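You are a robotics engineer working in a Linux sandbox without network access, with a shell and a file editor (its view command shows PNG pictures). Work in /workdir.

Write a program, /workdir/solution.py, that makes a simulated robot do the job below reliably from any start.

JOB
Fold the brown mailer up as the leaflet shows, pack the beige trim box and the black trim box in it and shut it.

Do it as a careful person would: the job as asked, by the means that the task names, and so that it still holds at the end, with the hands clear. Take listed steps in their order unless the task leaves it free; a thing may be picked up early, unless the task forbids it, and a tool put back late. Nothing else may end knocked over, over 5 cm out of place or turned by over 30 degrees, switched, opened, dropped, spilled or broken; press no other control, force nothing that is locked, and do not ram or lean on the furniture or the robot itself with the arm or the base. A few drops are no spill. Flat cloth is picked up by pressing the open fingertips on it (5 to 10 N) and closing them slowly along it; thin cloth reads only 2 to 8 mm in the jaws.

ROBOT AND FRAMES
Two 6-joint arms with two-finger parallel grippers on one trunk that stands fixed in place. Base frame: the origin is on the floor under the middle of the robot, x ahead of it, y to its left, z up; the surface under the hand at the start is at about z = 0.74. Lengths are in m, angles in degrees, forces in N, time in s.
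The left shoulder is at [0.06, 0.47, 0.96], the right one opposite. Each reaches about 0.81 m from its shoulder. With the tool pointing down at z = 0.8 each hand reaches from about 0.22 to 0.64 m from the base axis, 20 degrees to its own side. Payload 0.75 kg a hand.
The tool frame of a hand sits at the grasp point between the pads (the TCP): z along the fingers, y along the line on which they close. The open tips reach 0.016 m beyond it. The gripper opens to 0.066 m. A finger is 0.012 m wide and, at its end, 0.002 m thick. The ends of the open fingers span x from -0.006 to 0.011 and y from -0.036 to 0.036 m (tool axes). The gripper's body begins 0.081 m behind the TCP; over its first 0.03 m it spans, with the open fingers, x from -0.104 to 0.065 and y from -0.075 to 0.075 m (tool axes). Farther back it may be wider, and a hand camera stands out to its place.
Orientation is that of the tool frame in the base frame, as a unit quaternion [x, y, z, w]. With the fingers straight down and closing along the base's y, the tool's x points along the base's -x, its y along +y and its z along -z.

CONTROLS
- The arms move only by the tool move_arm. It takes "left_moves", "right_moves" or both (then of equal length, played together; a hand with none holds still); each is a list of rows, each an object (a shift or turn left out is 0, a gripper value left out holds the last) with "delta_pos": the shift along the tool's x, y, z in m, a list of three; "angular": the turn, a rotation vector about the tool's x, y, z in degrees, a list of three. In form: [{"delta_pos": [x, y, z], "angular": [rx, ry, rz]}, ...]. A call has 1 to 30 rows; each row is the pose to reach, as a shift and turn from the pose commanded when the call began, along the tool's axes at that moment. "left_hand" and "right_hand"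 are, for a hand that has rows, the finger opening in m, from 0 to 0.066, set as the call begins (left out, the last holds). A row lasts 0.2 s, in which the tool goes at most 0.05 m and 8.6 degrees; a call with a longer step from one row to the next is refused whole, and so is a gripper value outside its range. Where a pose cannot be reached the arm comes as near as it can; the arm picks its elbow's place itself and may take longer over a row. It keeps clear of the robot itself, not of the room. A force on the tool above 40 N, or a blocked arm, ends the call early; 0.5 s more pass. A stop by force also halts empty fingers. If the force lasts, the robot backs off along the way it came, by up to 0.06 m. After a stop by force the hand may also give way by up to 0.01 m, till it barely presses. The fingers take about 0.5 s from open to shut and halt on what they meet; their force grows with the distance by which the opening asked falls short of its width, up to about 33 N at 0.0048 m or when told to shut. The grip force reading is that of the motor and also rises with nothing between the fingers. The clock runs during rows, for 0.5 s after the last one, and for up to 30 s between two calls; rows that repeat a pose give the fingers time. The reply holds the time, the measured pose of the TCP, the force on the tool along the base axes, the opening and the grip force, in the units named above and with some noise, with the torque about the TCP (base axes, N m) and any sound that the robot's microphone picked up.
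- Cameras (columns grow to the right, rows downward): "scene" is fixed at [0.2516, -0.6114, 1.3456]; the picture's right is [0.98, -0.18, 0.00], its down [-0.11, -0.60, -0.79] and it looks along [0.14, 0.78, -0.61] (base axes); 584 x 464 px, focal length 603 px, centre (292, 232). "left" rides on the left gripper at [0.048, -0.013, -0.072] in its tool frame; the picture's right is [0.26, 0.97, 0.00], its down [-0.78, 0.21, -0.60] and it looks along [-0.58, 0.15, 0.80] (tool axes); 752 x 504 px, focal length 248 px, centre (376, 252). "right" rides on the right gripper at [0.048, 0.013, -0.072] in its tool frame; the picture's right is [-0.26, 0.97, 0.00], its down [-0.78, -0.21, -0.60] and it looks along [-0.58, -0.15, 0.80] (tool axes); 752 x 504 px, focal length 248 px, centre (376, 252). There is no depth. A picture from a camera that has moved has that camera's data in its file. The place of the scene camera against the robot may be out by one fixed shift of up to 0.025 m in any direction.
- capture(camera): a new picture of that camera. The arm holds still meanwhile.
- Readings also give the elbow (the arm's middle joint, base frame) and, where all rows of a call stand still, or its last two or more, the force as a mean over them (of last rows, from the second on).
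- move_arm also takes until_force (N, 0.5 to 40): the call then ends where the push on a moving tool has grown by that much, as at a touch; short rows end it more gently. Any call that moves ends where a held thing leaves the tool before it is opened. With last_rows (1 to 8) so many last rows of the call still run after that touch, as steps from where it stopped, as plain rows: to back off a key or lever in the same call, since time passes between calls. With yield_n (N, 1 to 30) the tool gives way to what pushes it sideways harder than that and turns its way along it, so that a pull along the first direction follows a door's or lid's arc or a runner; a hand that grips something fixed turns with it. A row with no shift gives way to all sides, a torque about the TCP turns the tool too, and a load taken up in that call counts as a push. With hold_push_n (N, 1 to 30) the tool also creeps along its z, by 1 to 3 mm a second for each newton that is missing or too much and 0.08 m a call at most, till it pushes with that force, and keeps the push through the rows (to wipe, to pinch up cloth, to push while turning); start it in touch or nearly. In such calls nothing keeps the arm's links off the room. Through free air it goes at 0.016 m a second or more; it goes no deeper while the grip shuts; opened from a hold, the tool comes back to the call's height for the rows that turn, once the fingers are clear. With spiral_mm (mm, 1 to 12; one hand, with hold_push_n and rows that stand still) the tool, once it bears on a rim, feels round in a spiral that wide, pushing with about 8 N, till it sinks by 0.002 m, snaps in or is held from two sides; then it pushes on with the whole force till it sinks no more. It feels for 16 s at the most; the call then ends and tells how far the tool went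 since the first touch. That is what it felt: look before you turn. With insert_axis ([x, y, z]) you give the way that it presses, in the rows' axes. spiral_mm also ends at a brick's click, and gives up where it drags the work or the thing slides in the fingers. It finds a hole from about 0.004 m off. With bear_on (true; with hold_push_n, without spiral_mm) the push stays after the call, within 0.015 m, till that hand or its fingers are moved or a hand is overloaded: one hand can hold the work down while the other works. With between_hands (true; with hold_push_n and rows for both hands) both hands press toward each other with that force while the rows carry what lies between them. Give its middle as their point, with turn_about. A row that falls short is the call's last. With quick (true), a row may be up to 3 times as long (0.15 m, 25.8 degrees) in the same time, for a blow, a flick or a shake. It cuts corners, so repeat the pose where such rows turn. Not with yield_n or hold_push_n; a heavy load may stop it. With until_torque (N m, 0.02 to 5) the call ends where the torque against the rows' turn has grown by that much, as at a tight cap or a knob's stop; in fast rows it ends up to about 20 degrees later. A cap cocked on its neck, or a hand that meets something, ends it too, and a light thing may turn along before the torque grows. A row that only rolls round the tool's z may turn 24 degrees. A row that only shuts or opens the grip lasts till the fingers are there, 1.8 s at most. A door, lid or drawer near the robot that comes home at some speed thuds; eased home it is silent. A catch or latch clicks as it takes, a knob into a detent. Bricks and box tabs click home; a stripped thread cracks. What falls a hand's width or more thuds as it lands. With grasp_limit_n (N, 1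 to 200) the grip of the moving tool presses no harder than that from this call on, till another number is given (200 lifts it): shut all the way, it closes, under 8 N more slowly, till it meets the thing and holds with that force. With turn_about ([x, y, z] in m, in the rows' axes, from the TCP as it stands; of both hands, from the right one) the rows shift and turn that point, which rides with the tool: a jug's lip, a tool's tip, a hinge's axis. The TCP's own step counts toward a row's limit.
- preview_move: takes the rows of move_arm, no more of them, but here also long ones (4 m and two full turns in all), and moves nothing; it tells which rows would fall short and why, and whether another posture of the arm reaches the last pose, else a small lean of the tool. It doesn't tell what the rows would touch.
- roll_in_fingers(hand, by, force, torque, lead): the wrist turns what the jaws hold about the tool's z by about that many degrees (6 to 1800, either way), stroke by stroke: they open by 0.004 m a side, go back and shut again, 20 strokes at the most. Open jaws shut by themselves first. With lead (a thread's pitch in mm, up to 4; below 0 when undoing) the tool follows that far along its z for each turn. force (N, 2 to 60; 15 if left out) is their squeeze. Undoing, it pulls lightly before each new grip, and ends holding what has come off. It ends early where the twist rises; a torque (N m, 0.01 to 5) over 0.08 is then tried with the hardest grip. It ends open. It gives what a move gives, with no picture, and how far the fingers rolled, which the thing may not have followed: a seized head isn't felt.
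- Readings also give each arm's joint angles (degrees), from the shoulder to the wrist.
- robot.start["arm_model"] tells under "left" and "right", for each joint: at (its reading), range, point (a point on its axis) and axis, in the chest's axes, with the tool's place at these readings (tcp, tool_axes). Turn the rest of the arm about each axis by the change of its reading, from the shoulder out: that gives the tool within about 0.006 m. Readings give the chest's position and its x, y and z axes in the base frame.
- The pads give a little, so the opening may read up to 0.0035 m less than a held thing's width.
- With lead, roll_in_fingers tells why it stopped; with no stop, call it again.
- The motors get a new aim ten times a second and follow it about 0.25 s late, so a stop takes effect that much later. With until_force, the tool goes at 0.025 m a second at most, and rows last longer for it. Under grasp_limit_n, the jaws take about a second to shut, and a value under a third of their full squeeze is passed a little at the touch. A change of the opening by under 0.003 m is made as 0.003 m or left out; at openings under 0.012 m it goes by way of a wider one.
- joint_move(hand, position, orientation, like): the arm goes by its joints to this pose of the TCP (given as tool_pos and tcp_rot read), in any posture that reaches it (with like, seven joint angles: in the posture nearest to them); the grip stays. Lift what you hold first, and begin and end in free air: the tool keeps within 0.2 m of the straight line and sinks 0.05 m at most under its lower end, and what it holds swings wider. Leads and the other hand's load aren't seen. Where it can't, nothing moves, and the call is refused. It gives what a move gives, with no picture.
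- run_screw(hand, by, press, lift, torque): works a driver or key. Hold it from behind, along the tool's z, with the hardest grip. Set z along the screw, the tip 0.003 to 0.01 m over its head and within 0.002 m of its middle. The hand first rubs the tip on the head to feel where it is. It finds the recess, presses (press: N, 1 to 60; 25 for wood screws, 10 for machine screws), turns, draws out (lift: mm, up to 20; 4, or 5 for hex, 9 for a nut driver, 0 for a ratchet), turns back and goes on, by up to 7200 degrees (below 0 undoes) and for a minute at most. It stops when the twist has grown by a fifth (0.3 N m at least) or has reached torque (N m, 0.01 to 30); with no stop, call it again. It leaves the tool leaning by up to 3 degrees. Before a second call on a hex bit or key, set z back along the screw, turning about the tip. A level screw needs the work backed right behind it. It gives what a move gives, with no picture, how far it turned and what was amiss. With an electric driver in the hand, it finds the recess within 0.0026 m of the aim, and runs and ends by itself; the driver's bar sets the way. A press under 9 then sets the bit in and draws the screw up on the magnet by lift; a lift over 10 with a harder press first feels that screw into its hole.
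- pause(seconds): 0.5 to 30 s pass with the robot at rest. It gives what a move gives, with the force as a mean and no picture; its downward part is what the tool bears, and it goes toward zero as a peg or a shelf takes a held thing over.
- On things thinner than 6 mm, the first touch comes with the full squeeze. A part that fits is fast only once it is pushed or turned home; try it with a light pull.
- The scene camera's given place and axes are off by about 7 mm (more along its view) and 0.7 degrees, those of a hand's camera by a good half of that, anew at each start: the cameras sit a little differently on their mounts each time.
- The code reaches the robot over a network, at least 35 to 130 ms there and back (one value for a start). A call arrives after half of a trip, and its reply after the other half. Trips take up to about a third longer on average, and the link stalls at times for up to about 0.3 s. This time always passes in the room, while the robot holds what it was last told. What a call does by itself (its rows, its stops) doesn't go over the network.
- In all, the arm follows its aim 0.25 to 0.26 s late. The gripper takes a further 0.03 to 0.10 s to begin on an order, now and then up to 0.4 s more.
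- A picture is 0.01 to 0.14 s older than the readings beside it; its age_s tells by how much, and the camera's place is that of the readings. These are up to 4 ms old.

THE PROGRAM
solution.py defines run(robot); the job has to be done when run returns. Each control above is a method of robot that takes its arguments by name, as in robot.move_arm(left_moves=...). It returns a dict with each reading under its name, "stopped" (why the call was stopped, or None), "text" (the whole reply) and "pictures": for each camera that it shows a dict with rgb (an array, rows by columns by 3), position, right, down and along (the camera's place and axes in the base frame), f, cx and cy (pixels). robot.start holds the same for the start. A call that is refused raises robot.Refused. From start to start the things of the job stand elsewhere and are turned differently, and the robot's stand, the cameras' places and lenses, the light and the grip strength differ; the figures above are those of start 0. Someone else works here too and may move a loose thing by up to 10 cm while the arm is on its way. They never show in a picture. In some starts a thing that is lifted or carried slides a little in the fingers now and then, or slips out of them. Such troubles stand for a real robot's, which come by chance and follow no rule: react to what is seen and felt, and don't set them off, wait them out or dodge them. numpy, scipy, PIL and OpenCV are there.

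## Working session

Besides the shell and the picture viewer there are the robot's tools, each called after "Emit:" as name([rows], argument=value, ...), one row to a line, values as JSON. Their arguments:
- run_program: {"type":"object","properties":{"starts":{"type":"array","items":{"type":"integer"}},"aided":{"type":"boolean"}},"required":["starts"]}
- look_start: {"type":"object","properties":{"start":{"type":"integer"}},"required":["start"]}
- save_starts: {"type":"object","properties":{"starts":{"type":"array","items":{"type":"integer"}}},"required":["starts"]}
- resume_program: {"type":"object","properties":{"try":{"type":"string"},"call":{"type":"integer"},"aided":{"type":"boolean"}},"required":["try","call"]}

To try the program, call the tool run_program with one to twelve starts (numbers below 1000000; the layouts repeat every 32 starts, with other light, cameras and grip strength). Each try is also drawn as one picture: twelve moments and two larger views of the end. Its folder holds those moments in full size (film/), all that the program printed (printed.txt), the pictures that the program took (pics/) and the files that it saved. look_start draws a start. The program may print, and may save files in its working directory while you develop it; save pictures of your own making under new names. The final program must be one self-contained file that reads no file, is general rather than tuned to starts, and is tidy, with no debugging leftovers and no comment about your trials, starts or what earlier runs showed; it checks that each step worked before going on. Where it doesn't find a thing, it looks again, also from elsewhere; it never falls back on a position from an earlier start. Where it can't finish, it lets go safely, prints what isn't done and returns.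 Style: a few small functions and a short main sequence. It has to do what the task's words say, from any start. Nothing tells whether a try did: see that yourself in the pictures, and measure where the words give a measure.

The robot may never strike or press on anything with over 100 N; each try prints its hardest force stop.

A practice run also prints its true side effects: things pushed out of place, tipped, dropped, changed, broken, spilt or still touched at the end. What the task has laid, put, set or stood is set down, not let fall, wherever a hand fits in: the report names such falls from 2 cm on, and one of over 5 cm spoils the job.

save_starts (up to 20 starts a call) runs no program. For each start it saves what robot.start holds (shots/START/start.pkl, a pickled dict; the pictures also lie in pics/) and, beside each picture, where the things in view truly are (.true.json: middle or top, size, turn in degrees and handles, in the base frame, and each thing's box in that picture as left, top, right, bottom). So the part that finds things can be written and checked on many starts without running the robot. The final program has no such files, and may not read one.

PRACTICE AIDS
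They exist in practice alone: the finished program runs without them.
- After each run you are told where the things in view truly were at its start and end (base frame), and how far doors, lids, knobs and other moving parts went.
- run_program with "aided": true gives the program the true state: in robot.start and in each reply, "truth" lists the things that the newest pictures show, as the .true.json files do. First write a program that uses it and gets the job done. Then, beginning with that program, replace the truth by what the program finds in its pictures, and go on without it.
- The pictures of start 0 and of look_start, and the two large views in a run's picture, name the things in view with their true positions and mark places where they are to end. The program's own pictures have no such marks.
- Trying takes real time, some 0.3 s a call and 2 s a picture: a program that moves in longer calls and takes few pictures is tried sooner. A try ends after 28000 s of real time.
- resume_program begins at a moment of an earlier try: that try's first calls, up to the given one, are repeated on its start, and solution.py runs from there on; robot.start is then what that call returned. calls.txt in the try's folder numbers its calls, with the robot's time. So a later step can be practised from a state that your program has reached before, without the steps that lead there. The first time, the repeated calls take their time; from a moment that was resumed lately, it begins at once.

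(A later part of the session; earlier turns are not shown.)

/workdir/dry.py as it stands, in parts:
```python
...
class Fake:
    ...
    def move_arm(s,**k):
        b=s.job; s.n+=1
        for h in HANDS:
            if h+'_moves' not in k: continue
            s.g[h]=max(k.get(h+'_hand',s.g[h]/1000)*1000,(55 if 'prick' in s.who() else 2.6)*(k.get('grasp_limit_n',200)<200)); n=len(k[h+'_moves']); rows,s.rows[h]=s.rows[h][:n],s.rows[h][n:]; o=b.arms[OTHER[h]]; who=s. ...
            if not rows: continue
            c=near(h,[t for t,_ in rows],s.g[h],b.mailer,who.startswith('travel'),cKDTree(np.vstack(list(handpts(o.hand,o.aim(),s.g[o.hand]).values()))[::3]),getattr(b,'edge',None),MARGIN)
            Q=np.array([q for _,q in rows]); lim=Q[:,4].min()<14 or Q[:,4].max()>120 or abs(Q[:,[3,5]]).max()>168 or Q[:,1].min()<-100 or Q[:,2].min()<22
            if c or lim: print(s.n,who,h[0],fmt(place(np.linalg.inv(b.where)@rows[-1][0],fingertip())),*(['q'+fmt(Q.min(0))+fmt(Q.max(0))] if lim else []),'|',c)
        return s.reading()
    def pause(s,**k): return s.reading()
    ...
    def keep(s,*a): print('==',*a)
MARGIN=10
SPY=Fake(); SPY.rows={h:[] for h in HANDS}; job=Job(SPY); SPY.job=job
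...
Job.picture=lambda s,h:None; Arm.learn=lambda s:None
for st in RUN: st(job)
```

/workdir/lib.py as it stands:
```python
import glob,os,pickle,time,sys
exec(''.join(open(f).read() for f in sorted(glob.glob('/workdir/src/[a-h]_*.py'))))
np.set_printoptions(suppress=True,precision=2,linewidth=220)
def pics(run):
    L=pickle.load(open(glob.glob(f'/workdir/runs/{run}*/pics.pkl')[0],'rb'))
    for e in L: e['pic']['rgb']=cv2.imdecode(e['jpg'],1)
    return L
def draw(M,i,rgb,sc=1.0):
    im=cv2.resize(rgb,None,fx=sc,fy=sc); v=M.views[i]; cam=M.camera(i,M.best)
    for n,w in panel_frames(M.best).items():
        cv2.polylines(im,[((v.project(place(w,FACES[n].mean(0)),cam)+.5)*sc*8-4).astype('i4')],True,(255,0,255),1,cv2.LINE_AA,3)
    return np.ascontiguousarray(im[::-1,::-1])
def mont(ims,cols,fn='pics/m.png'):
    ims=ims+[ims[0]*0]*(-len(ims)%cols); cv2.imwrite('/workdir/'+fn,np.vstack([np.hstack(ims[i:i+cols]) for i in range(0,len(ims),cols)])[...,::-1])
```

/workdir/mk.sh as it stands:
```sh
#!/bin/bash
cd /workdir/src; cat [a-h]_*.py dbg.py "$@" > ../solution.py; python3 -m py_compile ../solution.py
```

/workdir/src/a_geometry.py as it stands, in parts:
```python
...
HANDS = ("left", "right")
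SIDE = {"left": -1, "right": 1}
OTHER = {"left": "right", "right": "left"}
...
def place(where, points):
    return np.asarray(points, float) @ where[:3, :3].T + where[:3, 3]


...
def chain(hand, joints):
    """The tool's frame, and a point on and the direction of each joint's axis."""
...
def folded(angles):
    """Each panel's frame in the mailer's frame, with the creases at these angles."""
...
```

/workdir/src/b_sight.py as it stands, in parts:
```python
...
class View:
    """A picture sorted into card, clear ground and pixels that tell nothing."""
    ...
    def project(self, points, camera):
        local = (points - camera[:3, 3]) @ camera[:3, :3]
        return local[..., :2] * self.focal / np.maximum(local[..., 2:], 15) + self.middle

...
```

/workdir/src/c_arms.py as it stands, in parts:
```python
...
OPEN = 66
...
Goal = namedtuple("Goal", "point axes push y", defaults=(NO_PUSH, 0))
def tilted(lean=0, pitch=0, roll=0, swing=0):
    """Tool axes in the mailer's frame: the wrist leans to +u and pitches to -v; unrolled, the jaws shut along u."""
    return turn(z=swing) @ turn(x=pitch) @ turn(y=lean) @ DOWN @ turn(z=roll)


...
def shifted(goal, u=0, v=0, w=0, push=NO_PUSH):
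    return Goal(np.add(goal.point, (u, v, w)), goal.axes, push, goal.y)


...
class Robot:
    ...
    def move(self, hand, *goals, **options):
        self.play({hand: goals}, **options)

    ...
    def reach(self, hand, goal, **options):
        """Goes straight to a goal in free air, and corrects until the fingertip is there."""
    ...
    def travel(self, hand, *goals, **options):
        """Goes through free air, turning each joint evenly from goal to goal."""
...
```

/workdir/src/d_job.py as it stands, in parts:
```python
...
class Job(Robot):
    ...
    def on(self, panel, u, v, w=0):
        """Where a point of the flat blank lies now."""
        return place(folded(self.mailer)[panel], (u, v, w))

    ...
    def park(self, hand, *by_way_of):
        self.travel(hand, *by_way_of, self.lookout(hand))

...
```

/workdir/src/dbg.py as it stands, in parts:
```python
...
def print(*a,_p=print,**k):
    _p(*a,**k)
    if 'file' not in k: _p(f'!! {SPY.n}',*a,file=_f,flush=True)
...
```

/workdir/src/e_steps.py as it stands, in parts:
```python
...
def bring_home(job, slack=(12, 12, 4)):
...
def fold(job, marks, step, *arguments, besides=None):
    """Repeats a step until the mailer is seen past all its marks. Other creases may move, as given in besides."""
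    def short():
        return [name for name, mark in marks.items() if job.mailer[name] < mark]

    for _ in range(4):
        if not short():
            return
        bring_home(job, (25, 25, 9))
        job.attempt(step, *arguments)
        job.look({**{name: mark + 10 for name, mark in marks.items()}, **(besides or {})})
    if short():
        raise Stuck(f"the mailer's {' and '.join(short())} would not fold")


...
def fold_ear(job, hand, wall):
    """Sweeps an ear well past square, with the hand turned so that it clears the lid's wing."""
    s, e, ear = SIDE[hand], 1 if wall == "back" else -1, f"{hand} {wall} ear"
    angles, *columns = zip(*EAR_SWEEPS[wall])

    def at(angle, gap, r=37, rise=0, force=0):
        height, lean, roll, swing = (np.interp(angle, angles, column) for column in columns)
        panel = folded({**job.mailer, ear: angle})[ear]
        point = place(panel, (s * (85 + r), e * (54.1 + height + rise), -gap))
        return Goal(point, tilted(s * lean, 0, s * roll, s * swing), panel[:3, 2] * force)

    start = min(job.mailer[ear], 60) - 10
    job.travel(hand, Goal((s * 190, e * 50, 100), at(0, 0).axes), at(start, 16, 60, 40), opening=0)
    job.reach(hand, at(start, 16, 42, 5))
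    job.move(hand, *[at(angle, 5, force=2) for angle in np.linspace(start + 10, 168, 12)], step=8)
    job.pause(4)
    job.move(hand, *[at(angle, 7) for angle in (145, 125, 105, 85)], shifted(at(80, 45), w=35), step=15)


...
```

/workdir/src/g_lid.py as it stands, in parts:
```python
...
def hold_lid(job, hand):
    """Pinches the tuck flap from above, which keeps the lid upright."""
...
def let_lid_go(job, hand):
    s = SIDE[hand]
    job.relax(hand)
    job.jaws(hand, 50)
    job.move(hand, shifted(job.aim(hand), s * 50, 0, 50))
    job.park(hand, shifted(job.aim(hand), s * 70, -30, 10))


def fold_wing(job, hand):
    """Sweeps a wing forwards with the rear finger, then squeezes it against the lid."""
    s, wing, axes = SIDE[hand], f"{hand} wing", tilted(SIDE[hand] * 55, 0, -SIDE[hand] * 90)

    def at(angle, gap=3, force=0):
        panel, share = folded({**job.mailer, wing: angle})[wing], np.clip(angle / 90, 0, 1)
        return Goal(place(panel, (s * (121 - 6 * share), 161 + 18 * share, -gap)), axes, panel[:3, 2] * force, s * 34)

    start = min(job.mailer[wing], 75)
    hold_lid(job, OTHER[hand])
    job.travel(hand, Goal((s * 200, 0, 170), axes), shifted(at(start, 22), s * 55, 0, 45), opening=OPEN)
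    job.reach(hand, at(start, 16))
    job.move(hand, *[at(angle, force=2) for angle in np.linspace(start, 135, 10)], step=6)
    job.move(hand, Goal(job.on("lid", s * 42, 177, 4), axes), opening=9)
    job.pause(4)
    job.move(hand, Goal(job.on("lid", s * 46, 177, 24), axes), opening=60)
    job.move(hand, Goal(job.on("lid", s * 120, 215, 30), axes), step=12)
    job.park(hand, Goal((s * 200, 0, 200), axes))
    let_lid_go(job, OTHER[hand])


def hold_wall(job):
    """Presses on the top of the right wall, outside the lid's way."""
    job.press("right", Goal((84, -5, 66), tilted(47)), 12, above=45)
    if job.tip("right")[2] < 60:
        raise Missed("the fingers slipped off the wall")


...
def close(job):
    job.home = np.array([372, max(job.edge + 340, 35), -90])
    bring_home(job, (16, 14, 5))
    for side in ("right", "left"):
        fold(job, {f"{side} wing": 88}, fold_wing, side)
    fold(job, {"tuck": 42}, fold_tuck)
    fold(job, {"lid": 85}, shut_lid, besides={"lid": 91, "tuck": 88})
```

```bash
cd /workdir; python3 - <<'E'
s=open('dry.py').read()
s=s.replace("            if c or lim: print(","""            if h=='right' and b.edge:
                A=np.vstack([np.linspace(*chain(h,q)[1][2:4],12) for _,q in rows]); d=np.hypot(np.maximum(385-A[:,0],0),A[:,1]-b.edge+18).min() if (A[:,0]>385).all() else np.where(A[:,0]>385,A[:,1]-b.edge+18,np.hypot(385-A[:,0],np.maximum(A[:,1]-b.edge+18,0))).min()
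                if d-35<MARGIN: c+=f' forearm:{d-35:.0f}'
            if ONLY and not any(o in c for o in ONLY): continue
            if c or lim: print(""").replace("MARGIN=10","MARGIN=10; ONLY=()")
s=s.replace("for st in RUN","for h in HANDS: job.park(h)\nfor st in RUN")
open('dry.py','w').write(s)
E
for a in "-230 150" "-280 100" "-330 60"; do set -- $a; echo "#### $a"; python3 dry.py "job.edge=$1; job.home=np.array([350,$2,-90]); job.mailer.update(x=350,y=$2); RUN=[raise_walls,fold_ears,fold_sides,close]; MARGIN=15; ONLY=('rack','forearm')" 2>&1 | grep -v "^==" | cut -c1-170; done
```

```text
#### -230 150
2 travel<park r (210 -70 230) | rack:-8 forearm:-379
96 travel<fold_ear r (134 97 54) | rack:1 forearm:-20
97 reach<fold_ear r (117 88 19) |  forearm:-0
98 fold_ear<fold_two_ears r (50 42 24) q(41 46 68 63 12 -74)(57 56 92 128 46 -17) | rail/wingR:7 rail/innerR:6 forearm:9
191 travel<raise_side r (234 -5 60) | rack:6
192 reach<raise_side r (232 -5 5) | rack:7
193 raise_side<fold_side r (215 -5 4) | rack:11
237 travel<fold_wing r (197 -12 170) | rack:-8 forearm:-16
238 travel<fold_wing r (176 111 153) | rack:-8 forearm:-75
239 reach<fold_wing r (121 105 108) | rack:-8 forearm:-57
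240 fold_wing<attempt r (53 58 126) |  forearm:-29
243 fold_wing<attempt r (120 25 162) |  forearm:5
244 travel<park r (210 -69 227) | rack:-8 forearm:-30
250 travel<hold_lid r (78 54 259) | rack:9 forearm:3
265 travel<park r (210 -70 230) |  forearm:10
#### -280 100
2 travel<park r (210 -70 230) | rack:-8 forearm:-304
94 travel<fold_ear r (134 97 54) | rack:1 forearm:-13
95 reach<fold_ear r (117 88 19) |  forearm:11
189 travel<raise_side r (234 -5 60) | rack:6
190 reach<raise_side r (232 -5 5) | rack:7
191 raise_side<fold_side r (215 -5 4) | rack:11
235 travel<fold_wing r (198 -6 170) | rack:-8 forearm:-19
236 travel<fold_wing r (176 111 153) | rack:-8 forearm:-66
237 reach<fold_wing r (121 105 108) | rack:-8 forearm:-48
238 fold_wing<attempt r (53 58 126) |  forearm:-25
241 fold_wing<attempt r (120 25 162) |  forearm:10
242 travel<park r (210 -70 230) | rack:-8 forearm:-30
248 travel<hold_lid r (78 54 259) | rack:8 forearm:8
#### -330 60
2 travel<park r (210 -70 230) | rack:-8 forearm:-207
94 travel<fold_ear r (134 97 54) | rack:11 forearm:2
189 travel<raise_side r (234 -5 60) | rack:13
190 reach<raise_side r (232 -5 5) | rack:14
235 travel<fold_wing r (187 50 166) | rack:-8 forearm:-30
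236 travel<fold_wing r (176 111 153) | rack:-8 forearm:-36
237 reach<fold_wing r (121 105 108) | rack:7 forearm:-25
238 fold_wing<attempt r (53 58 126) |  forearm:4
242 travel<park r (210 -70 230) | rack:-8 forearm:-20
```

```bash
cd /workdir; grep -E "^.(3[34][0-9]) " runs/113_start8/out.txt | grep -E "fold_ear" | cut -c1-150; cat > t11.py <<'E'
from lib import *
ims=[]
for r,edge,ks in (('113_start8',-280,(0,1)),('113_start1',-230,(0,1))):
    L=[e for e in pics(r) if 'survey' in e['who']]
    for k in ks:
        e=L[k]; v=View(e['pic'],e['camera']); im=np.clip(e['pic']['rgb']*1.6,0,255).astype('u1')
        for x,c in ((385,(255,0,255)),(440,(0,255,255)),(500,(255,255,0))):
            P=np.array([(x,edge-18,z) for z in np.linspace(700,1100,9)]); px=v.project(P,v.camera); cv2.polylines(im,[px.astype('i4')],False,c,1)
        ims.append(np.ascontiguousarray(im[::-1,::-1][:,250:]))
mont(ims,2)
E
python3 t11.py
```

```text
#335 travel<fold_ear r (135 96 53) e(-1 0 -1)  | rack:-8
.336 reach<fold_ear r (118 86 21) e(0 -1 1) F(6 -8 4) 
#337 fold_ear r (52 47 25) e(2 4 1) F(6 -4 5) back=68 bearR=162
#339 fold_ear r (137 27 54) e(0 -1 -1) F(-5 5 -5) bearR=94
.340 travel<fold_ear r (174 -37 91) e(1 -1 -2) 
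.341 travel<fold_ear r (135 -91 67) e(-1 1 -1) 
.342 reach<fold_ear r (120 -83 33) e(0 2 0) F(4 -3 4) 
#343 fold_ear r (54 -41 40) e(4 1 -2) F(10 -2 3) fearR=165
#345 fold_ear r (137 -28 62) e(0 -1 -2) F(-5 5 -6) fearR=96
```

View /workdir/pics/m.png

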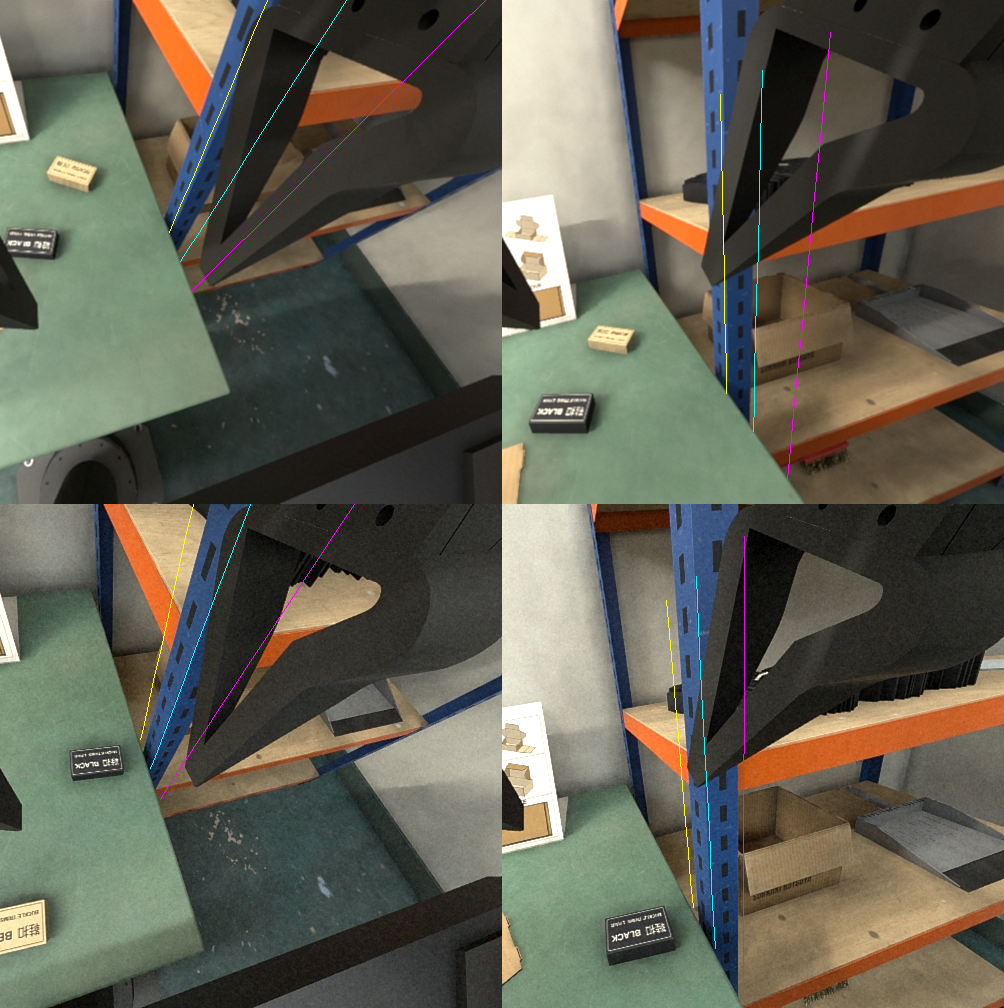

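```bash
cd /workdir; cat > ed.py <<'E'
def edit(p,*pairs):
    p='/workdir/src/'+p; s=open(p).read()
    for a,b in pairs:
        assert s.count(a)==1,(p,a,s.count(a))
        s=s.replace(a,b)
    open(p,'w').write(s)
def cut(p,a,b,new):
    p='/workdir/src/'+p; s=open(p).read(); i=s.index(a); j=s.index(b,i) if b else len(s); open(p,'w').write(s[:i]+new+s[j:])
E
python3 - <<'E'
from ed import *
cut('g_lid.py','def fold_wing','def hold_wall','''def fold_wing(job, hand):
    """Sweeps a wing forwards with the front finger, then squeezes it against the lid."""
    s, wing = SIDE[hand], f"{hand} wing"

    def axes(lean=55):
        return tilted(s * lean, 0, -s * 90)

    def at(angle, gap=3, force=0):
        panel, share = folded({**job.mailer, wing: angle})[wing], np.clip(angle / 90, 0, 1)
        point = place(panel, (s * (121 - 6 * share), 161 + 18 * share, -gap))
        return Goal(point, axes(35 + 20 * share), panel[:3, 2] * force, s * 34)

    start = min(job.mailer[wing], 75)
    hold_lid(job, OTHER[hand])
    job.travel(hand, Goal((s * 175, 10, 200), axes(35)), shifted(at(start, 22), s * 30, 0, 50), opening=OPEN)
    job.reach(hand, at(start, 16))
    job.move(hand, *[at(angle, force=2) for angle in np.linspace(start, 135, 10)], step=6)
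    job.move(hand, Goal(job.on("lid", s * 42, 177, 4), axes()), opening=9)
    job.pause(4)
    job.move(hand, Goal(job.on("lid", s * 46, 177, 24), axes()), opening=60)
    job.move(hand, Goal(job.on("lid", s * 120, 215, 30), axes(50)), step=12)
    job.park(hand, Goal((s * 170, -10, 200), axes(35)))
    let_lid_go(job, OTHER[hand])


''')
edit('g_lid.py',("max(job.edge + 340, 35)","np.clip(job.edge + 375, 35, 150)"))
edit('e_steps.py',("at(start, 16, 60, 40)","at(start, 16, 46, 36)"),("bring_home(job, (25, 25, 9))","bring_home(job, (25, 16, 9))"))
E
./mk.sh x1.py; for a in "-230 150" "-280 100" "-330 60"; do set -- $a; echo "#### $a"; python3 dry.py "job.edge=$1; job.home=np.array([350,$2,-90]); job.mailer.update(x=350,y=$2); RUN=[raise_walls,fold_ears,fold_sides,close]; MARGIN=12; ONLY=('rack','forearm','wing','hand','tuck')" 2>&1 | grep -v "^==" | tail -n +2| cut -c1-170; done
```

```text
#### -230 150
3 travel<prick_up l (189 0 59) | hand:7
4 travel<prick_up l (189 0 59) | hand:7
5 reach<prick_up l (189 0 9) | hand:5
6 bear_on<prick_up l (189 0 0) | hand:5
7 bear_on<prick_up l (189 0 0) | hand:5
11 prick_up<attempt l (189 0 45) | hand:8
96 travel<fold_ear r (121 92 50) | rack:1 forearm:-20
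97 reach<fold_ear r (117 88 19) |  forearm:5
98 fold_ear<fold_two_ears r (50 42 24) q(41 46 68 63 12 -74)(57 56 92 128 46 -17) | rail/wingR:7 rail/innerR:6 forearm:9
99 fold_ear<fold_two_ears r (137 27 55) q(49 38 83 90 14 -59)(56 51 100 111 21 -21) | rail/wingR:11 rail/innerR:6
103 fold_ear<fold_two_ears r (50 -42 42) | rail/wingR:12
104 fold_ear<fold_two_ears r (137 -27 63) | rail/wingR:12
168 roll_side<fold_side l (-76 -7 41) | d405/wingL:9
169 roll_side<fold_side l (-74 -6 33) q(31 16 134 -25 6 -48)(42 17 135 80 18 64) | d405/wingL:10 d405/tuck:7
170 roll_side<fold_side l (-71 -5 20) q(46 18 128 -56 11 90)(52 22 133 -48 24 102) | d405/tuck:8 d405/lid:12
191 travel<raise_side r (234 -5 60) | rack:6
192 reach<raise_side r (232 -5 5) | rack:7
193 raise_side<fold_side r (215 -5 4) | rack:11
204 roll_side<fold_side r (76 -7 41) | d405/wingR:9
205 roll_side<fold_side r (74 -6 33) | d405/wingR:10 d405/tuck:7
206 roll_side<fold_side r (71 -5 20) | d405/tuck:8 d405/lid:12
237 travel<fold_wing r (151 111 158) |  forearm:-2
238 reach<fold_wing r (121 105 108) |  forearm:6
240 fold_wing<attempt r (42 51 124) | cam/wingR:11
256 fold_wing<attempt l (-42 51 124) | cam/wingL:11
264 travel<press r (84 -5 111) | fing/wingR:12
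280 travel<press r (84 -5 111) | fing/wingR:12
288 lower_lid<shut_lid l (10 -44 77) | rail/tuck:0 cam/tuck:9
289 shut_lid<attempt l (10 -46 67) | rail/tuck:0
290 lift<shut_lid l (10 -46 130) | rail/tuck:0
291 travel<park l (-210 -70 230) | fing/tuck:0
#### -280 100
94 travel<fold_ear r (121 92 50) | rack:1 forearm:-13
96 fold_ear<fold_two_ears r (50 42 24) | rail/wingR:7 rail/innerR:6
97 fold_ear<fold_two_ears r (137 27 55) | rail/wingR:11 rail/innerR:6
101 fold_ear<fold_two_ears r (50 -42 42) | rail/wingR:12
102 fold_ear<fold_two_ears r (137 -27 63) | rail/wingR:12
166 roll_side<fold_side l (-76 -7 41) | d405/wingL:9
167 roll_side<fold_side l (-74 -6 33) q(39 19 126 -28 8 -33)(49 20 129 73 14 73) | d405/wingL:10 d405/tuck:7
168 roll_side<fold_side l (-71 -5 20) | d405/tuck:8 d405/lid:12
189 travel<raise_side r (234 -5 60) | rack:6
190 reach<raise_side r (232 -5 5) | rack:7
191 raise_side<fold_side r (215 -5 4) | rack:11
202 roll_side<fold_side r (76 -7 41) | d405/wingR:9
203 roll_side<fold_side r (74 -6 33) | d405/wingR:10 d405/tuck:7
204 roll_side<fold_side r (71 -5 20) | d405/tuck:8 d405/lid:12
235 travel<fold_wing r (151 111 158) |  forearm:9
238 fold_wing<attempt r (42 51 124) | cam/wingR:11
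254 fold_wing<attempt l (-42 51 124) | cam/wingL:11
262 travel<press r (84 -5 111) | fing/wingR:12
277 travel<press r (84 -5 111) | fing/wingR:12
285 lower_lid<shut_lid l (10 -44 77) | rail/tuck:0 cam/tuck:9
286 shut_lid<attempt l (10 -46 67) | rail/tuck:0
287 lift<shut_lid l (10 -46 130) | rail/tuck:0
288 travel<park l (-210 -70 230) | fing/tuck:0
#### -330 60
94 travel<fold_ear r (121 92 50) | rack:11 forearm:2
96 fold_ear<fold_two_ears r (50 42 24) | rail/wingR:7 rail/innerR:6
97 fold_ear<fold_two_ears r (137 27 55) | rail/wingR:11 rail/innerR:6
101 fold_ear<fold_two_ears r (50 -42 42) | rail/wingR:12
102 fold_ear<fold_two_ears r (137 -27 63) | rail/wingR:12
166 roll_side<fold_side l (-76 -7 41) | d405/wingL:9
167 roll_side<fold_side l (-74 -6 33) q(44 23 119 -27 10 -17)(53 24 123 62 15 75) | d405/wingL:10 d405/tuck:7
168 roll_side<fold_side l (-71 -5 20) | d405/tuck:8 d405/lid:12
202 roll_side<fold_side r (76 -7 41) | d405/wingR:9
203 roll_side<fold_side r (74 -6 33) | d405/wingR:10 d405/tuck:7
204 roll_side<fold_side r (71 -5 20) | d405/tuck:8 d405/lid:12
238 fold_wing<attempt r (42 51 124) | cam/wingR:11
254 fold_wing<attempt l (-42 51 124) | cam/wingL:11
262 travel<press r (84 -5 111) | fing/wingR:12
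277 travel<press r (84 -5 111) | fing/wingR:12
285 lower_lid<shut_lid l (10 -44 77) | rail/tuck:0 cam/tuck:9
286 shut_lid<attempt l (10 -46 67) | rail/tuck:0
287 lift<shut_lid l (10 -46 130) | rail/tuck:0
288 travel<park l (-210 -70 230) | fing/tuck:0
```

```bash
cd /workdir; python3 - <<'E'
from ed import *
edit('e_steps.py',("Goal((s * 190, e * 50, 100), at(0, 0).axes)","Goal((s * 155, e * 50, 110), at(0, 0).axes)"))
E
./mk.sh x1.py; cat > s.sh <<'E'
#!/bin/bash
# s.sh RUN : summary
for d in /workdir/runs/$1 /workdir/runs/$1_*; do [ -d $d ] || continue; echo "--- $d"; grep -E "^==|^!!|calibration|boxes|look .*:|look . 0\.[0-7]" $d/out.txt | grep -v "^== [0-9]*  >> STAGE" | cut -c1-${W:-150}; grep -A12 Traceback $d/printed.txt; done
E
chmod +x s.sh
```

```text
(no output)
```

Emit:
run_program(starts=[8,1,2,6], aided=true)

```text
start 8: the program ran to its end; ended at 1390 s after 727 calls; force stops 0; side effects: none; picture: runs/114_start8/film.png
truly, at the start (base frame, m): brown mailer middle [0.422, 0.2, 0.741], turned -85.0 degrees; trim box middle [0.629, -0.15, 0.75], turned -124.0 degrees; brown mailer inside top [0.426, 0.2, 0.743], turned -85.0 degrees; trim box middle [0.507, -0.065, 0.75], turned 72.0 degrees; brown mailer left outer wall middle [0.412, 0.32, 0.741], turned to -0.0 degrees (shut 90.0, open 0.0); brown mailer left wall top middle [0.41, 0.354, 0.741], turned to 0.0 degrees (shut 90.0, open 0.0); brown mailer left back ear middle [0.497, 0.315, 0.741], turned to 0.0 degrees (shut 90.0, open 0.0); brown mailer left inner wall middle [0.407, 0.388, 0.741], turned to 0.0 degrees (shut 90.0, open 0.0); brown mailer left front ear middle [0.329, 0.302, 0.741], turned to -0.0 degrees (shut 90.0, open 0.0); brown mailer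 back wall middle [0.507, 0.207, 0.741], turned to -0.0 degrees (shut 90.0, open 0.0); brown mailer front wall middle [0.337, 0.193, 0.741], turned to 0.0 degrees (shut 90.0, open 0.0); brown mailer left lid wing middle [0.583, 0.314, 0.741], turned to 0.0 degrees (shut 90.0, open 0.0); brown mailer lid middle [0.591, 0.214, 0.741], turned to -0.0 degrees (shut 90.0, open 0.0); brown mailer right back ear middle [0.515, 0.098, 0.741], turned to 0.0 degrees (shut 90.0, open 0.0); brown mailer right outer wall middle [0.432, 0.08, 0.741], turned to -0.0 degrees (shut 90.0, open 0.0); medium strap bundle middle [0.69, -0.54, 0.978], turned -2.0 degrees
truly, at the end (base frame, m): brown mailer middle [0.337, 0.103, 0.741], turned -91.0 degrees; trim box middle [0.359, -0.227, 0.75], turned -91.0 degrees; brown mailer inside top [0.341, 0.103, 0.743], turned -91.0 degrees; trim box middle [0.288, -0.225, 0.75], turned 92.0 degrees; brown mailer right lid wing middle [0.404, 0.002, 0.856], turned to 0.0 degrees (shut 90.0, open 0.0); brown mailer left wall top middle [0.339, 0.229, 0.794], turned to 57.2 degrees (shut 90.0, open 0.0); brown mailer left lid wing middle [0.406, 0.202, 0.856], turned to 1.0 degrees (shut 90.0, open 0.0); brown mailer left inner wall middle [0.338, 0.199, 0.808], turned to 51.2 degrees (shut 90.0, open 0.0); brown mailer right inner wall middle [0.335, -0.085, 0.751], turned to 15.0 degrees (shut 90.0, open 0.0); brown mailer right front ear middle [0.303, 0.02, 0.774], turned to 95.4 degrees (shut 90.0, open 0.0); brown mailer right wall top middle [0.335, -0.052, 0.742], turned to 0.8 degrees (shut 90.0, open 0.0); brown mailer left outer wall middle [0.338, 0.211, 0.766], turned to 51.5 degrees (shut 90.0, open 0.0); brown mailer tuck flap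 middle [0.416, 0.102, 0.936], turned to 0.3 degrees (shut 90.0, open 0.0); brown mailer right back ear middle [0.37, 0.019, 0.774], turned to 94.4 degrees (shut 90.0, open 0.0); brown mailer right outer wall middle [0.336, -0.017, 0.742], turned to 0.5 degrees (shut 90.0, open 0.0); brown mailer left front ear middle [0.305, 0.188, 0.774], turned to 89.4 degrees (shut 90.0, open 0.0)
truly, parts that move: brown mailer left outer wall turns from 90 (shut) to 0 (open) degrees: -0 at the start, -0 to 91.1 on the way, 51.5 at the end; brown mailer left wall top turns from 90 (shut) to 0 (open) degrees: 0 at the start, -0.2 to 98.6 on the way, 57.2 at the end; brown mailer left back ear turns from 90 (shut) to 0 (open) degrees: 0 at the start, -27 to 169.2 on the way, 88.3 at the end; brown mailer left inner wall turns from 90 (shut) to 0 (open) degrees: 0 at the start, 0 to 88.3 on the way, 51.2 at the end; brown mailer left front ear turns from 90 (shut) to 0 (open) degrees: -0 at the start, -18.3 to 163.9 on the way, 89.4 at the end; brown mailer back wall turns from 90 (shut) to 0 (open) degrees: -0 at the start, -0 to 147.4 on the way, 83 at the end; brown mailer front wall turns from 90 (shut) to 0 (open) degrees: 0 at the start, 0 to 142.5 on the way, 84.4 at the end; brown mailer left lid wing turns from 90 (shut) to 0 (open) degrees: 0 at the start, -0.7 to 1.1 on the way, 1 at the end
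fold_side: row 1 steps farther than a row can; nothing moved
slide: row 1 steps farther than a row can; nothing moved
STOPPED Stuck("the mailer's left outer and left tabs would not fold")

start 1: the program ran to its end; ended at 298 s after 182 calls; force stops 0; side effects: none; picture: runs/114_start1/film.png
truly, at the start (base frame, m): brown mailer middle [0.408, 0.197, 0.741], turned -64.0 degrees; trim box middle [0.273, -0.027, 0.75], turned 86.0 degrees; brown mailer inside top [0.412, 0.199, 0.743], turned -64.0 degrees; trim box middle [0.45, -0.159, 0.75], turned 84.0 degrees; brown mailer left back ear middle [0.436, 0.331, 0.741], turned to 0.0 degrees (shut 90.0, open 0.0); brown mailer left lid wing middle [0.517, 0.361, 0.741], turned to 0.0 degrees (shut 90.0, open 0.0); brown mailer right front ear middle [0.379, 0.062, 0.741], turned to -0.0 degrees (shut 90.0, open 0.0); brown mailer left wall top middle [0.341, 0.336, 0.741], turned to 0.0 degrees (shut 90.0, open 0.0); brown mailer left outer wall middle [0.356, 0.305, 0.741], turned to -0.0 degrees (shut 90.0, open 0.0); brown mailer left inner wall middle [0.326, 0.367, 0.741], turned to 0.0 degrees (shut 90.0, open 0.0); brown mailer right inner wall middle [0.49, 0.026, 0.741], turned to 0.0 degrees (shut 90.0, open 0.0); brown mailer right wall top middle [0.475, 0.057, 0.741], turned to 0.0 degrees (shut 90.0, open 0.0); brown mailer back wall middle [0.485, 0.234, 0.741], turned to -0.0 degrees (shut 90.0, open 0.0); brown mailer right outer wall middle [0.46, 0.089, 0.741], turned to -0.0 degrees (shut 90.0, open 0.0); brown mailer lid middle [0.561, 0.27, 0.741], turned to -0.0 degrees (shut 90.0, open 0.0); brown mailer front wall middle [0.331, 0.16, 0.741], turned to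 0.0 degrees (shut 90.0, open 0.0)
truly, at the end (base frame, m): brown mailer middle [0.36, 0.151, 0.742], turned -86.0 degrees; trim box middle [0.285, -0.172, 0.75], turned 90.0 degrees; brown mailer inside top [0.364, 0.151, 0.743], turned -86.0 degrees; trim box middle [0.45, -0.159, 0.75], turned 84.0 degrees; brown mailer left inner wall middle [0.348, 0.339, 0.742], turned to -0.0 degrees (shut 90.0, open 0.0); brown mailer left wall top middle [0.35, 0.305, 0.742], turned to 0.2 degrees (shut 90.0, open 0.0); brown mailer right inner wall middle [0.371, -0.038, 0.742], turned to 0.0 degrees (shut 90.0, open 0.0); brown mailer right wall top middle [0.369, -0.004, 0.742], turned to 0.1 degrees (shut 90.0, open 0.0); brown mailer right front ear middle [0.282, 0.037, 0.742], turned to 0.0 degrees (shut 90.0, open 0.0); brown mailer left front ear middle [0.269, 0.254, 0.742], turned to 0.0 degrees (shut 90.0, open 0.0); brown mailer left outer wall middle [0.352, 0.27, 0.742], turned to 0.0 degrees (shut 90.0, open 0.0); brown mailer right outer wall middle [0.367, 0.031, 0.742], turned to -0.0 degrees (shut 90.0, open 0.0); brown mailer left back ear middle [0.437, 0.264, 0.742], turned to 0.0 degrees (shut 90.0, open 0.0); brown mailer right back ear middle [0.45, 0.047, 0.742], turned to 0.0 degrees (shut 90.0, open 0.0); brown mailer front wall middle [0.274, 0.145, 0.742], turned to 0.0 degrees (shut 90.0, open 0.0); brown mailer left lid wing middle [0.522, 0.261, 0.742], turned to 0.0 degrees (shut 90.0, open 0.0)
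truly, parts that move: brown mailer left back ear turns from 90 (shut) to 0 (open) degrees: 0 at the start, 0 to 0 on the way, 0 at the end; brown mailer left lid wing turns from 90 (shut) to 0 (open) degrees: 0 at the start, 0 to 0 on the way, 0 at the end; brown mailer right front ear turns from 90 (shut) to 0 (open) degrees: -0 at the start, -0 to -0 on the way, 0 at the end; brown mailer left wall top turns from 90 (shut) to 0 (open) degrees: 0 at the start, 0 to 0.2 on the way, 0.2 at the end; brown mailer left outer wall turns from 90 (shut) to 0 (open) degrees: -0 at the start, -0 to -0 on the way, 0 at the end; brown mailer left inner wall turns from 90 (shut) to 0 (open) degrees: 0 at the start, 0 to 0 on the way, -0 at the end; brown mailer right inner wall turns from 90 (shut) to 0 (open) degrees: 0 at the start, 0 to 0 on the way, 0 at the end; brown mailer right wall top turns from 90 (shut) to 0 (open) degrees: 0 at the start, 0 to 0.1 on the way, 0.1 at the end
prick_up: the left hand cannot reach
prick_up: the left hand cannot reach
prick_up: the left hand cannot reach
prick_up: the left hand cannot reach
STOPPED Stuck("the mailer's right inner would not fold")

start 2: the program ran to its end; ended at 1480 s after 718 calls; force stops 0; side effects: none; picture: runs/114_start2/film.png
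truly, at the start (base frame, m): brown mailer middle [0.251, 0.039, 0.741], turned -76.0 degrees; trim box middle [0.553, -0.153, 0.75], turned 59.0 degrees; brown mailer inside top [0.255, 0.04, 0.743], turned -76.0 degrees; trim box middle [0.429, -0.139, 0.75], turned -111.0 degrees; brown mailer left lid wing middle [0.391, 0.178, 0.741], turned to 0.0 degrees (shut 90.0, open 0.0); brown mailer left back ear middle [0.306, 0.165, 0.741], turned to 0.0 degrees (shut 90.0, open 0.0); brown mailer lid middle [0.415, 0.081, 0.741], turned to -0.0 degrees (shut 90.0, open 0.0); brown mailer back wall middle [0.334, 0.06, 0.741], turned to -0.0 degrees (shut 90.0, open 0.0); brown mailer tuck flap middle [0.493, 0.101, 0.741], turned to -0.0 degrees (shut 90.0, open 0.0); brown mailer left outer wall middle [0.221, 0.156, 0.741], turned to -0.0 degrees (shut 90.0, open 0.0); brown mailer left wall top middle [0.213, 0.189, 0.741], turned to 0.0 degrees (shut 90.0, open 0.0); brown mailer right inner wall middle [0.298, -0.144, 0.741], turned to 0.0 degrees (shut 90.0, open 0.0); brown mailer right lid wing middle [0.44, -0.016, 0.741], turned to 0.0 degrees (shut 90.0, open 0.0); brown mailer left inner wall middle [0.204, 0.223, 0.741], turned to 0.0 degrees (shut 90.0, open 0.0); brown mailer right wall top middle [0.289, -0.111, 0.741], turned to 0.0 degrees (shut 90.0, open 0.0); brown mailer right back ear middle [0.359, -0.045, 0.741], turned to 0.0 degrees (shut 90.0, open 0.0)
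truly, at the end (base frame, m): brown mailer right wall top middle [0.373, -0.045, 0.805], turned to 82.3 degrees (shut 90.0, open 0.0); brown mailer left wall top middle [0.377, 0.125, 0.805], turned to 80.7 degrees (shut 90.0, open 0.0); brown mailer right outer wall middle [0.373, -0.049, 0.773], turned to 89.6 degrees (shut 90.0, open 0.0); brown mailer left outer wall middle [0.377, 0.128, 0.773], turned to 89.6 degrees (shut 90.0, open 0.0); brown mailer right inner wall middle [0.373, -0.041, 0.774], turned to 97.0 degrees (shut 90.0, open 0.0); brown mailer right lid wing middle [0.374, -0.033, 0.779], turned to 99.9 degrees (shut 90.0, open 0.0); brown mailer left inner wall middle [0.377, 0.121, 0.775], turned to 98.6 degrees (shut 90.0, open 0.0); brown mailer left lid wing middle [0.378, 0.114, 0.779], turned to 97.0 degrees (shut 90.0, open 0.0); brown mailer lid middle [0.376, 0.04, 0.802], turned to 91.3 degrees (shut 90.0, open 0.0); brown mailer front wall middle [0.321, 0.041, 0.773], turned to 89.3 degrees (shut 90.0, open 0.0); brown mailer back wall middle [0.429, 0.039, 0.773], turned to 91.1 degrees (shut 90.0, open 0.0); leather swatch middle [0.301, 0.54, 0.758], turned -90.0 degrees; leather swatch middle [0.223, 0.54, 0.758], turned -90.0 degrees; leather swatch middle [0.379, 0.54, 0.758], turned -90.0 degrees; swatch rest middle [0.34, 0.54, 0.748], turned -90.0 degrees; leather swatch middle [0.457, 0.54, 0.758], turned -90.0 degrees
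truly, parts that move: brown mailer left lid wing turns from 90 (shut) to 0 (open) degrees: 0 at the start, 0 to 170.7 on the way, 97 at the end; brown mailer left back ear turns from 90 (shut) to 0 (open) degrees: 0 at the start, -26.9 to 166.3 on the way, 89.5 at the end; brown mailer lid turns from 90 (shut) to 0 (open) degrees: -0 at the start, -9.2 to 91.3 on the way, 91.3 at the end; brown mailer back wall turns from 90 (shut) to 0 (open) degrees: -0 at the start, -0 to 147.4 on the way, 91.1 at the end; brown mailer tuck flap turns from 90 (shut) to 0 (open) degrees: -0 at the start, -1.5 to 115.4 on the way, 88.3 at the end; brown mailer left outer wall turns from 90 (shut) to 0 (open) degrees: -0 at the start, -0.1 to 91 on the way, 89.6 at the end; brown mailer left wall top turns from 90 (shut) to 0 (open) degrees: 0 at the start, -0.3 to 95.1 on the way, 80.7 at the end; brown mailer right inner wall turns from 90 (shut) to 0 (open) degrees: 0 at the start, 0 to 106.6 on the way, 97 at the end
set_aside: stopped in row 1 (right hand): the held thing left the tool; the commanded pose is now the measured one
set_aside: stopped in row 9 (right hand): the held thing left the tool; the commanded pose is now the measured one
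done

start 6: the program ran to its end; ended at 1392 s after 670 calls; force stops 0; side effects: none; picture: runs/114_start6/film.png
truly, at the start (base frame, m): brown mailer middle [0.332, 0.098, 0.741], turned -100.0 degrees; trim box middle [0.41, -0.209, 0.75], turned 123.0 degrees; brown mailer inside top [0.336, 0.098, 0.743], turned -100.0 degrees; trim box middle [0.511, -0.203, 0.75], turned 163.0 degrees; brown mailer back wall middle [0.416, 0.083, 0.741], turned to -0.0 degrees (shut 90.0, open 0.0); brown mailer front wall middle [0.248, 0.113, 0.741], turned to 0.0 degrees (shut 90.0, open 0.0); brown mailer left outer wall middle [0.353, 0.217, 0.741], turned to -0.0 degrees (shut 90.0, open 0.0); brown mailer right outer wall middle [0.311, -0.02, 0.741], turned to -0.0 degrees (shut 90.0, open 0.0); brown mailer left back ear middle [0.434, 0.191, 0.741], turned to 0.0 degrees (shut 90.0, open 0.0); brown mailer right back ear middle [0.395, -0.023, 0.741], turned to 0.0 degrees (shut 90.0, open 0.0); brown mailer left front ear middle [0.268, 0.22, 0.741], turned to -0.0 degrees (shut 90.0, open 0.0); brown mailer right front ear middle [0.23, 0.006, 0.741], turned to -0.0 degrees (shut 90.0, open 0.0); brown mailer right inner wall middle [0.299, -0.088, 0.741], turned to 0.0 degrees (shut 90.0, open 0.0); brown mailer left wall top middle [0.359, 0.251, 0.741], turned to 0.0 degrees (shut 90.0, open 0.0); brown mailer right wall top middle [0.305, -0.054, 0.741], turned to 0.0 degrees (shut 90.0, open 0.0); brown mailer lid middle [0.499, 0.069, 0.741], turned to -0.0 degrees (shut 90.0, open 0.0)
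truly, at the end (base frame, m): brown mailer right wall top middle [0.373, -0.058, 0.805], turned to 80.7 degrees (shut 90.0, open 0.0); brown mailer left wall top middle [0.389, 0.112, 0.805], turned to 78.5 degrees (shut 90.0, open 0.0); brown mailer right outer wall middle [0.373, -0.061, 0.773], turned to 89.6 degrees (shut 90.0, open 0.0); brown mailer right inner wall middle [0.373, -0.054, 0.775], turned to 98.6 degrees (shut 90.0, open 0.0); brown mailer left outer wall middle [0.389, 0.115, 0.773], turned to 89.7 degrees (shut 90.0, open 0.0); brown mailer right lid wing middle [0.375, -0.046, 0.779], turned to 99.6 degrees (shut 90.0, open 0.0); brown mailer left inner wall middle [0.389, 0.108, 0.775], turned to 100.7 degrees (shut 90.0, open 0.0); brown mailer left lid wing middle [0.389, 0.1, 0.779], turned to 99.4 degrees (shut 90.0, open 0.0); brown mailer lid middle [0.381, 0.027, 0.802], turned to 91.3 degrees (shut 90.0, open 0.0); brown mailer front wall middle [0.327, 0.032, 0.773], turned to 89.3 degrees (shut 90.0, open 0.0); brown mailer tuck flap middle [0.33, 0.032, 0.772], turned to 88.3 degrees (shut 90.0, open 0.0); leather swatch middle [0.273, 0.49, 0.758], turned -90.0 degrees; leather swatch middle [0.351, 0.49, 0.758], turned -90.0 degrees; swatch rest middle [0.39, 0.49, 0.748], turned -90.0 degrees; leather swatch middle [0.429, 0.49, 0.758], turned -90.0 degrees; leather swatch middle [0.507, 0.49, 0.758], turned -90.0 degrees
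truly, parts that move: brown mailer back wall turns from 90 (shut) to 0 (open) degrees: -0 at the start, -0 to 145.2 on the way, 91.1 at the end; brown mailer front wall turns from 90 (shut) to 0 (open) degrees: 0 at the start, 0 to 141.7 on the way, 89.3 at the end; brown mailer left outer wall turns from 90 (shut) to 0 (open) degrees: -0 at the start, -0.1 to 91.1 on the way, 89.7 at the end; brown mailer right outer wall turns from 90 (shut) to 0 (open) degrees: -0 at the start, -0.1 to 90.6 on the way, 89.6 at the end; brown mailer left back ear turns from 90 (shut) to 0 (open) degrees: 0 at the start, -21.2 to 166.9 on the way, 89.5 at the end; brown mailer right back ear turns from 90 (shut) to 0 (open) degrees: 0 at the start, -20.1 to 163.7 on the way, 89.5 at the end; brown mailer left front ear turns from 90 (shut) to 0 (open) degrees: -0 at the start, -16.4 to 165.7 on the way, 89.5 at the end; brown mailer right front ear turns from 90 (shut) to 0 (open) degrees: -0 at the start, -14.1 to 164.4 on the way, 89.5 at the end
pack_box: the box is not in the jaws
done
```

```bash
cd /workdir; ./s.sh 114_start6; ./s.sh 114_start2 | head -32
```

```text
--- /workdir/runs/114_start6
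== 0 x=332 y=98 yaw=-100 >> STAGE come to the table
calibration True [12, 12] gauge (3.4 5.2 0.6) (0.5 0.1 -0.2 -3.7 0.5 1.4) (-0.1 0.2 -0.2 1.9 -2.6 -2.2)
#92 boxes edge -373.0 (417 -201 32) (520 -196 67) true (410 -209 750 123 0) (511 -203 750 163 0)
== 92  >> set_aside  
#112 boxes edge -373.0 (522 -196 75) (284 -320 0) true (274 -326 750 -90 0) (511 -203 750 163 0)
== 112  >> set_aside  
#134 boxes edge -373.0 (354 -322 5) (282 -322 0) true (274 -326 750 -90 0) (347 -326 750 -89 0)
== 139  >> drag 
== 159 x=342 y=60 yaw=-93 >> STAGE raise the front and back walls
== 159  >> prick_up 1 217.5 0
== 174 y=63 innerR=16 >> prick_up -1 217.5 0
== 188 innerL=16 >> lift_back 
== 188  >> prick_up -1 133.5 81
== 224 x=346 y=54 back=40 bearL=20 >> lift_front 
== 224  >> prick_up -1 133.5 -81
== 260 x=353 y=48 front=41 fearL=20 >> fold_front 
== 277 front=84 fearL=-2 >> fold_back 
== 294 back=85 bearL=-2 bearR=-8 >> STAGE fold the ears in
== 294  >> fold_two_ears right
== 324 x=347 back=68 bearR=95 fearR=96 >> fold_two_ears left
== 354 x=342 y=51 bearL=96 fearL=96 >> stand_back 
== 374 back=85 >> STAGE roll the side walls in
== 374  >> fold_side left
== 425 x=336 y=45 back=88 front=89 outerL=90 bearL=90 fearL=90 topL=79 innerL=101 >> fold_side right
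#469 look 2 0.92 1s (345 53 -91) err (1 1 0) topR:72/80
== 469 x=340 outerR=90 bearR=90 fearR=90 innerR=99 topR=80 >> STAGE pack the trim boxes
== 469  >> slide 
#493 boxes edge -373.0 (356 -324 5) (282 -322 0) true (274 -326 750 -90 0) (347 -326 750 -89 0)
== 493 x=367 y=26 yaw=-90 >> pack_box  -26
!! 503 pack_box: the box is not in the jaws
#519 boxes edge -373.0 (356 -324 5) (261 -263 1) true (253 -267 750 -90 0) (347 -326 750 -89 0)
== 519  >> pack_box  -26
#549 boxes edge -373.0 (356 -321 2) true (373 53 753 2 0) (347 -326 750 -89 0)
== 549  >> pack_box  23
#579 boxes edge -373.0 true (374 58 753 1 0) (374 5 753 0 0)
== 584 y=29 >> STAGE shut the lid
== 584  >> fold_wing right
== 607 x=371 wingR=100 >> fold_wing left
== 630 wingL=100 >> fold_tuck 
== 650 x=374 tuck=53 >> shut_lid 
#670 look 2 0.99 1s (386 33 -95) err (1 1 0) tuck:98/88 topL:72/78 topR:76/81
!! 670 done
== 670 x=381 yaw=-95 back=91 lid=91 tuck=88 >> end
--- /workdir/runs/114_start2
== 0 x=251 y=39 yaw=-76 >> STAGE come to the table
calibration True [11, 11] gauge (2.7 -2.8 -0.1) (0.8 -0.5 0.3 0.0 -2.3 2.1) (-0.5 -0.1 -0.1 -0.1 0.8 -0.8)
#92 boxes edge -337.0 (556 -159 147) (432 -143 158) true (553 -153 750 59 0) (429 -139 750 -111 0)
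== 92  >> set_aside  
!! 106 set_aside: stopped in row 1 (right hand): the held thing left the tool; the commanded pose is now the measured one
#118 boxes edge -337.0 (556 -158 147) (436 -141 157) true (553 -153 750 59 0) (432 -138 750 -110 0)
== 118  >> set_aside  
!! 129 set_aside: stopped in row 9 (right hand): the held thing left the tool; the commanded pose is now the measured one
#141 boxes edge -337.0 (554 -158 150) (349 -220 -6) true (553 -153 750 59 0) (349 -218 750 -96 0)
== 141  >> set_aside  
#161 boxes edge -337.0 (556 -158 149) (284 -284 0) true (553 -153 750 59 0) (285 -279 750 -89 0)
== 161  >> set_aside  
#174 boxes edge -337.0 (487 -170 148) (285 -284 4) true (485 -166 750 59 0) (285 -279 750 -89 0)
== 174  >> set_aside  
#195 boxes edge -337.0 (358 -280 1) (286 -281 0) true (357 -277 750 90 0) (285 -279 750 -89 0)
== 200  >> drag 
== 218 x=344 y=61 yaw=-88 >> STAGE raise the front and back walls
== 218  >> prick_up 1 217.5 0
== 233 innerR=15 >> prick_up -1 217.5 0
== 247 innerL=16 >> lift_back 
== 247  >> prick_up -1 133.5 81
== 282 bearL=22 back=40 >> lift_front 
== 282  >> prick_up -1 133.5 -81
== 317 x=356 y=51 yaw=-91 front=28 fearL=22 >> lift_front 
== 336 front=49 >> fold_front 
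== 354 front=82 fearL=-3 >> fold_back 
== 372 bearL=-4 back=87 bearR=-11 >> STAGE fold the ears in
== 372  >> fold_two_ears right
== 407 x=351 back=71 bearR=93 fearR=96 >> fold_two_ears left
#437 look 2 0.95 1s (349 50 -92) err (0 0 -1) front:89/83
== 437 x=346 bearL=96 back=67 fearL=96 >> stand_back 
```

```bash
cd /workdir; ./s.sh 114_start8 | tail -n +14
```

```text
#173 boxes edge -281.0 (356 -225 -2) (285 -224 4) true (359 -227 750 -91 0) (288 -225 750 92 0)
== 178  >> drag 
== 195 x=366 y=104 yaw=-88 >> drag 
== 212 x=357 y=100 yaw=-91 >> STAGE raise the front and back walls
== 212  >> prick_up 1 217.5 0
== 226 innerR=15 >> prick_up -1 217.5 0
== 240 innerL=16 >> lift_back 
== 240  >> prick_up -1 133.5 81
== 274 y=95 bearL=21 back=40 >> lift_front 
== 274  >> prick_up -1 133.5 -81
== 306 x=369 y=85 fearL=23 front=15 >> lift_front 
== 325 x=374 yaw=-94 front=40 >> drag 
== 344 x=356 y=100 yaw=-91 back=37 >> fold_front 
== 360 fearL=-3 front=84 fearR=-4 >> fold_back 
== 378 x=352 y=96 bearL=-4 back=87 bearR=-11 >> STAGE fold the ears in
== 378  >> fold_two_ears right
== 411 x=347 back=69 bearR=95 fearR=96 >> fold_two_ears left
== 441 x=342 bearL=98 fearL=95 >> stand_back 
== 461 x=339 back=86 >> STAGE roll the side walls in
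== 461  >> fold_side left
#539 look 2 0.96 2s (332 98 -90) err (0 0 0) bearL:81/88 topL:45/57 innerL:60/48
== 539 x=336 outerL=51 topL=57 bearL=88 innerL=48 fearL=90 back=83 >> fold_side left
#547 look 1 0.89 0s (328 96 -90) err (0 -2 0) bearL:81/88 topL:44/57 innerL:59/48
!! 547 fold_side: row 1 steps farther than a row can; nothing moved
#561 look 2 0.94 1s (329 99 -90) err (2 0 0) topL:50/57 innerL:54/48
== 561 x=332 >> fold_side left
#569 look 1 0.88 0s (325 100 -90) err (2 1 0) topL:51/57 innerL:55/48
== 629 x=323 >> slide 
!! 629 slide: row 1 steps farther than a row can; nothing moved
== 639  >> slide 
#656 look 2 0.93 0s (344 105 -91) err (1 1 0) bearL:91/98 fearL:87/95
== 656 x=347 y=103 outerL=46 bearL=98 fearL=95 >> fold_side left
#664 look 1 0.89 0s (341 105 -90) err (2 1 1) front:79/88 bearL:91/98 fearL:87/95 innerL:55/50
!! 725 STOPPED Stuck("the mailer's left outer and left tabs would not fold")
== 725 x=337 outerL=52 bearL=88 innerL=51 fearL=89 >> end
```

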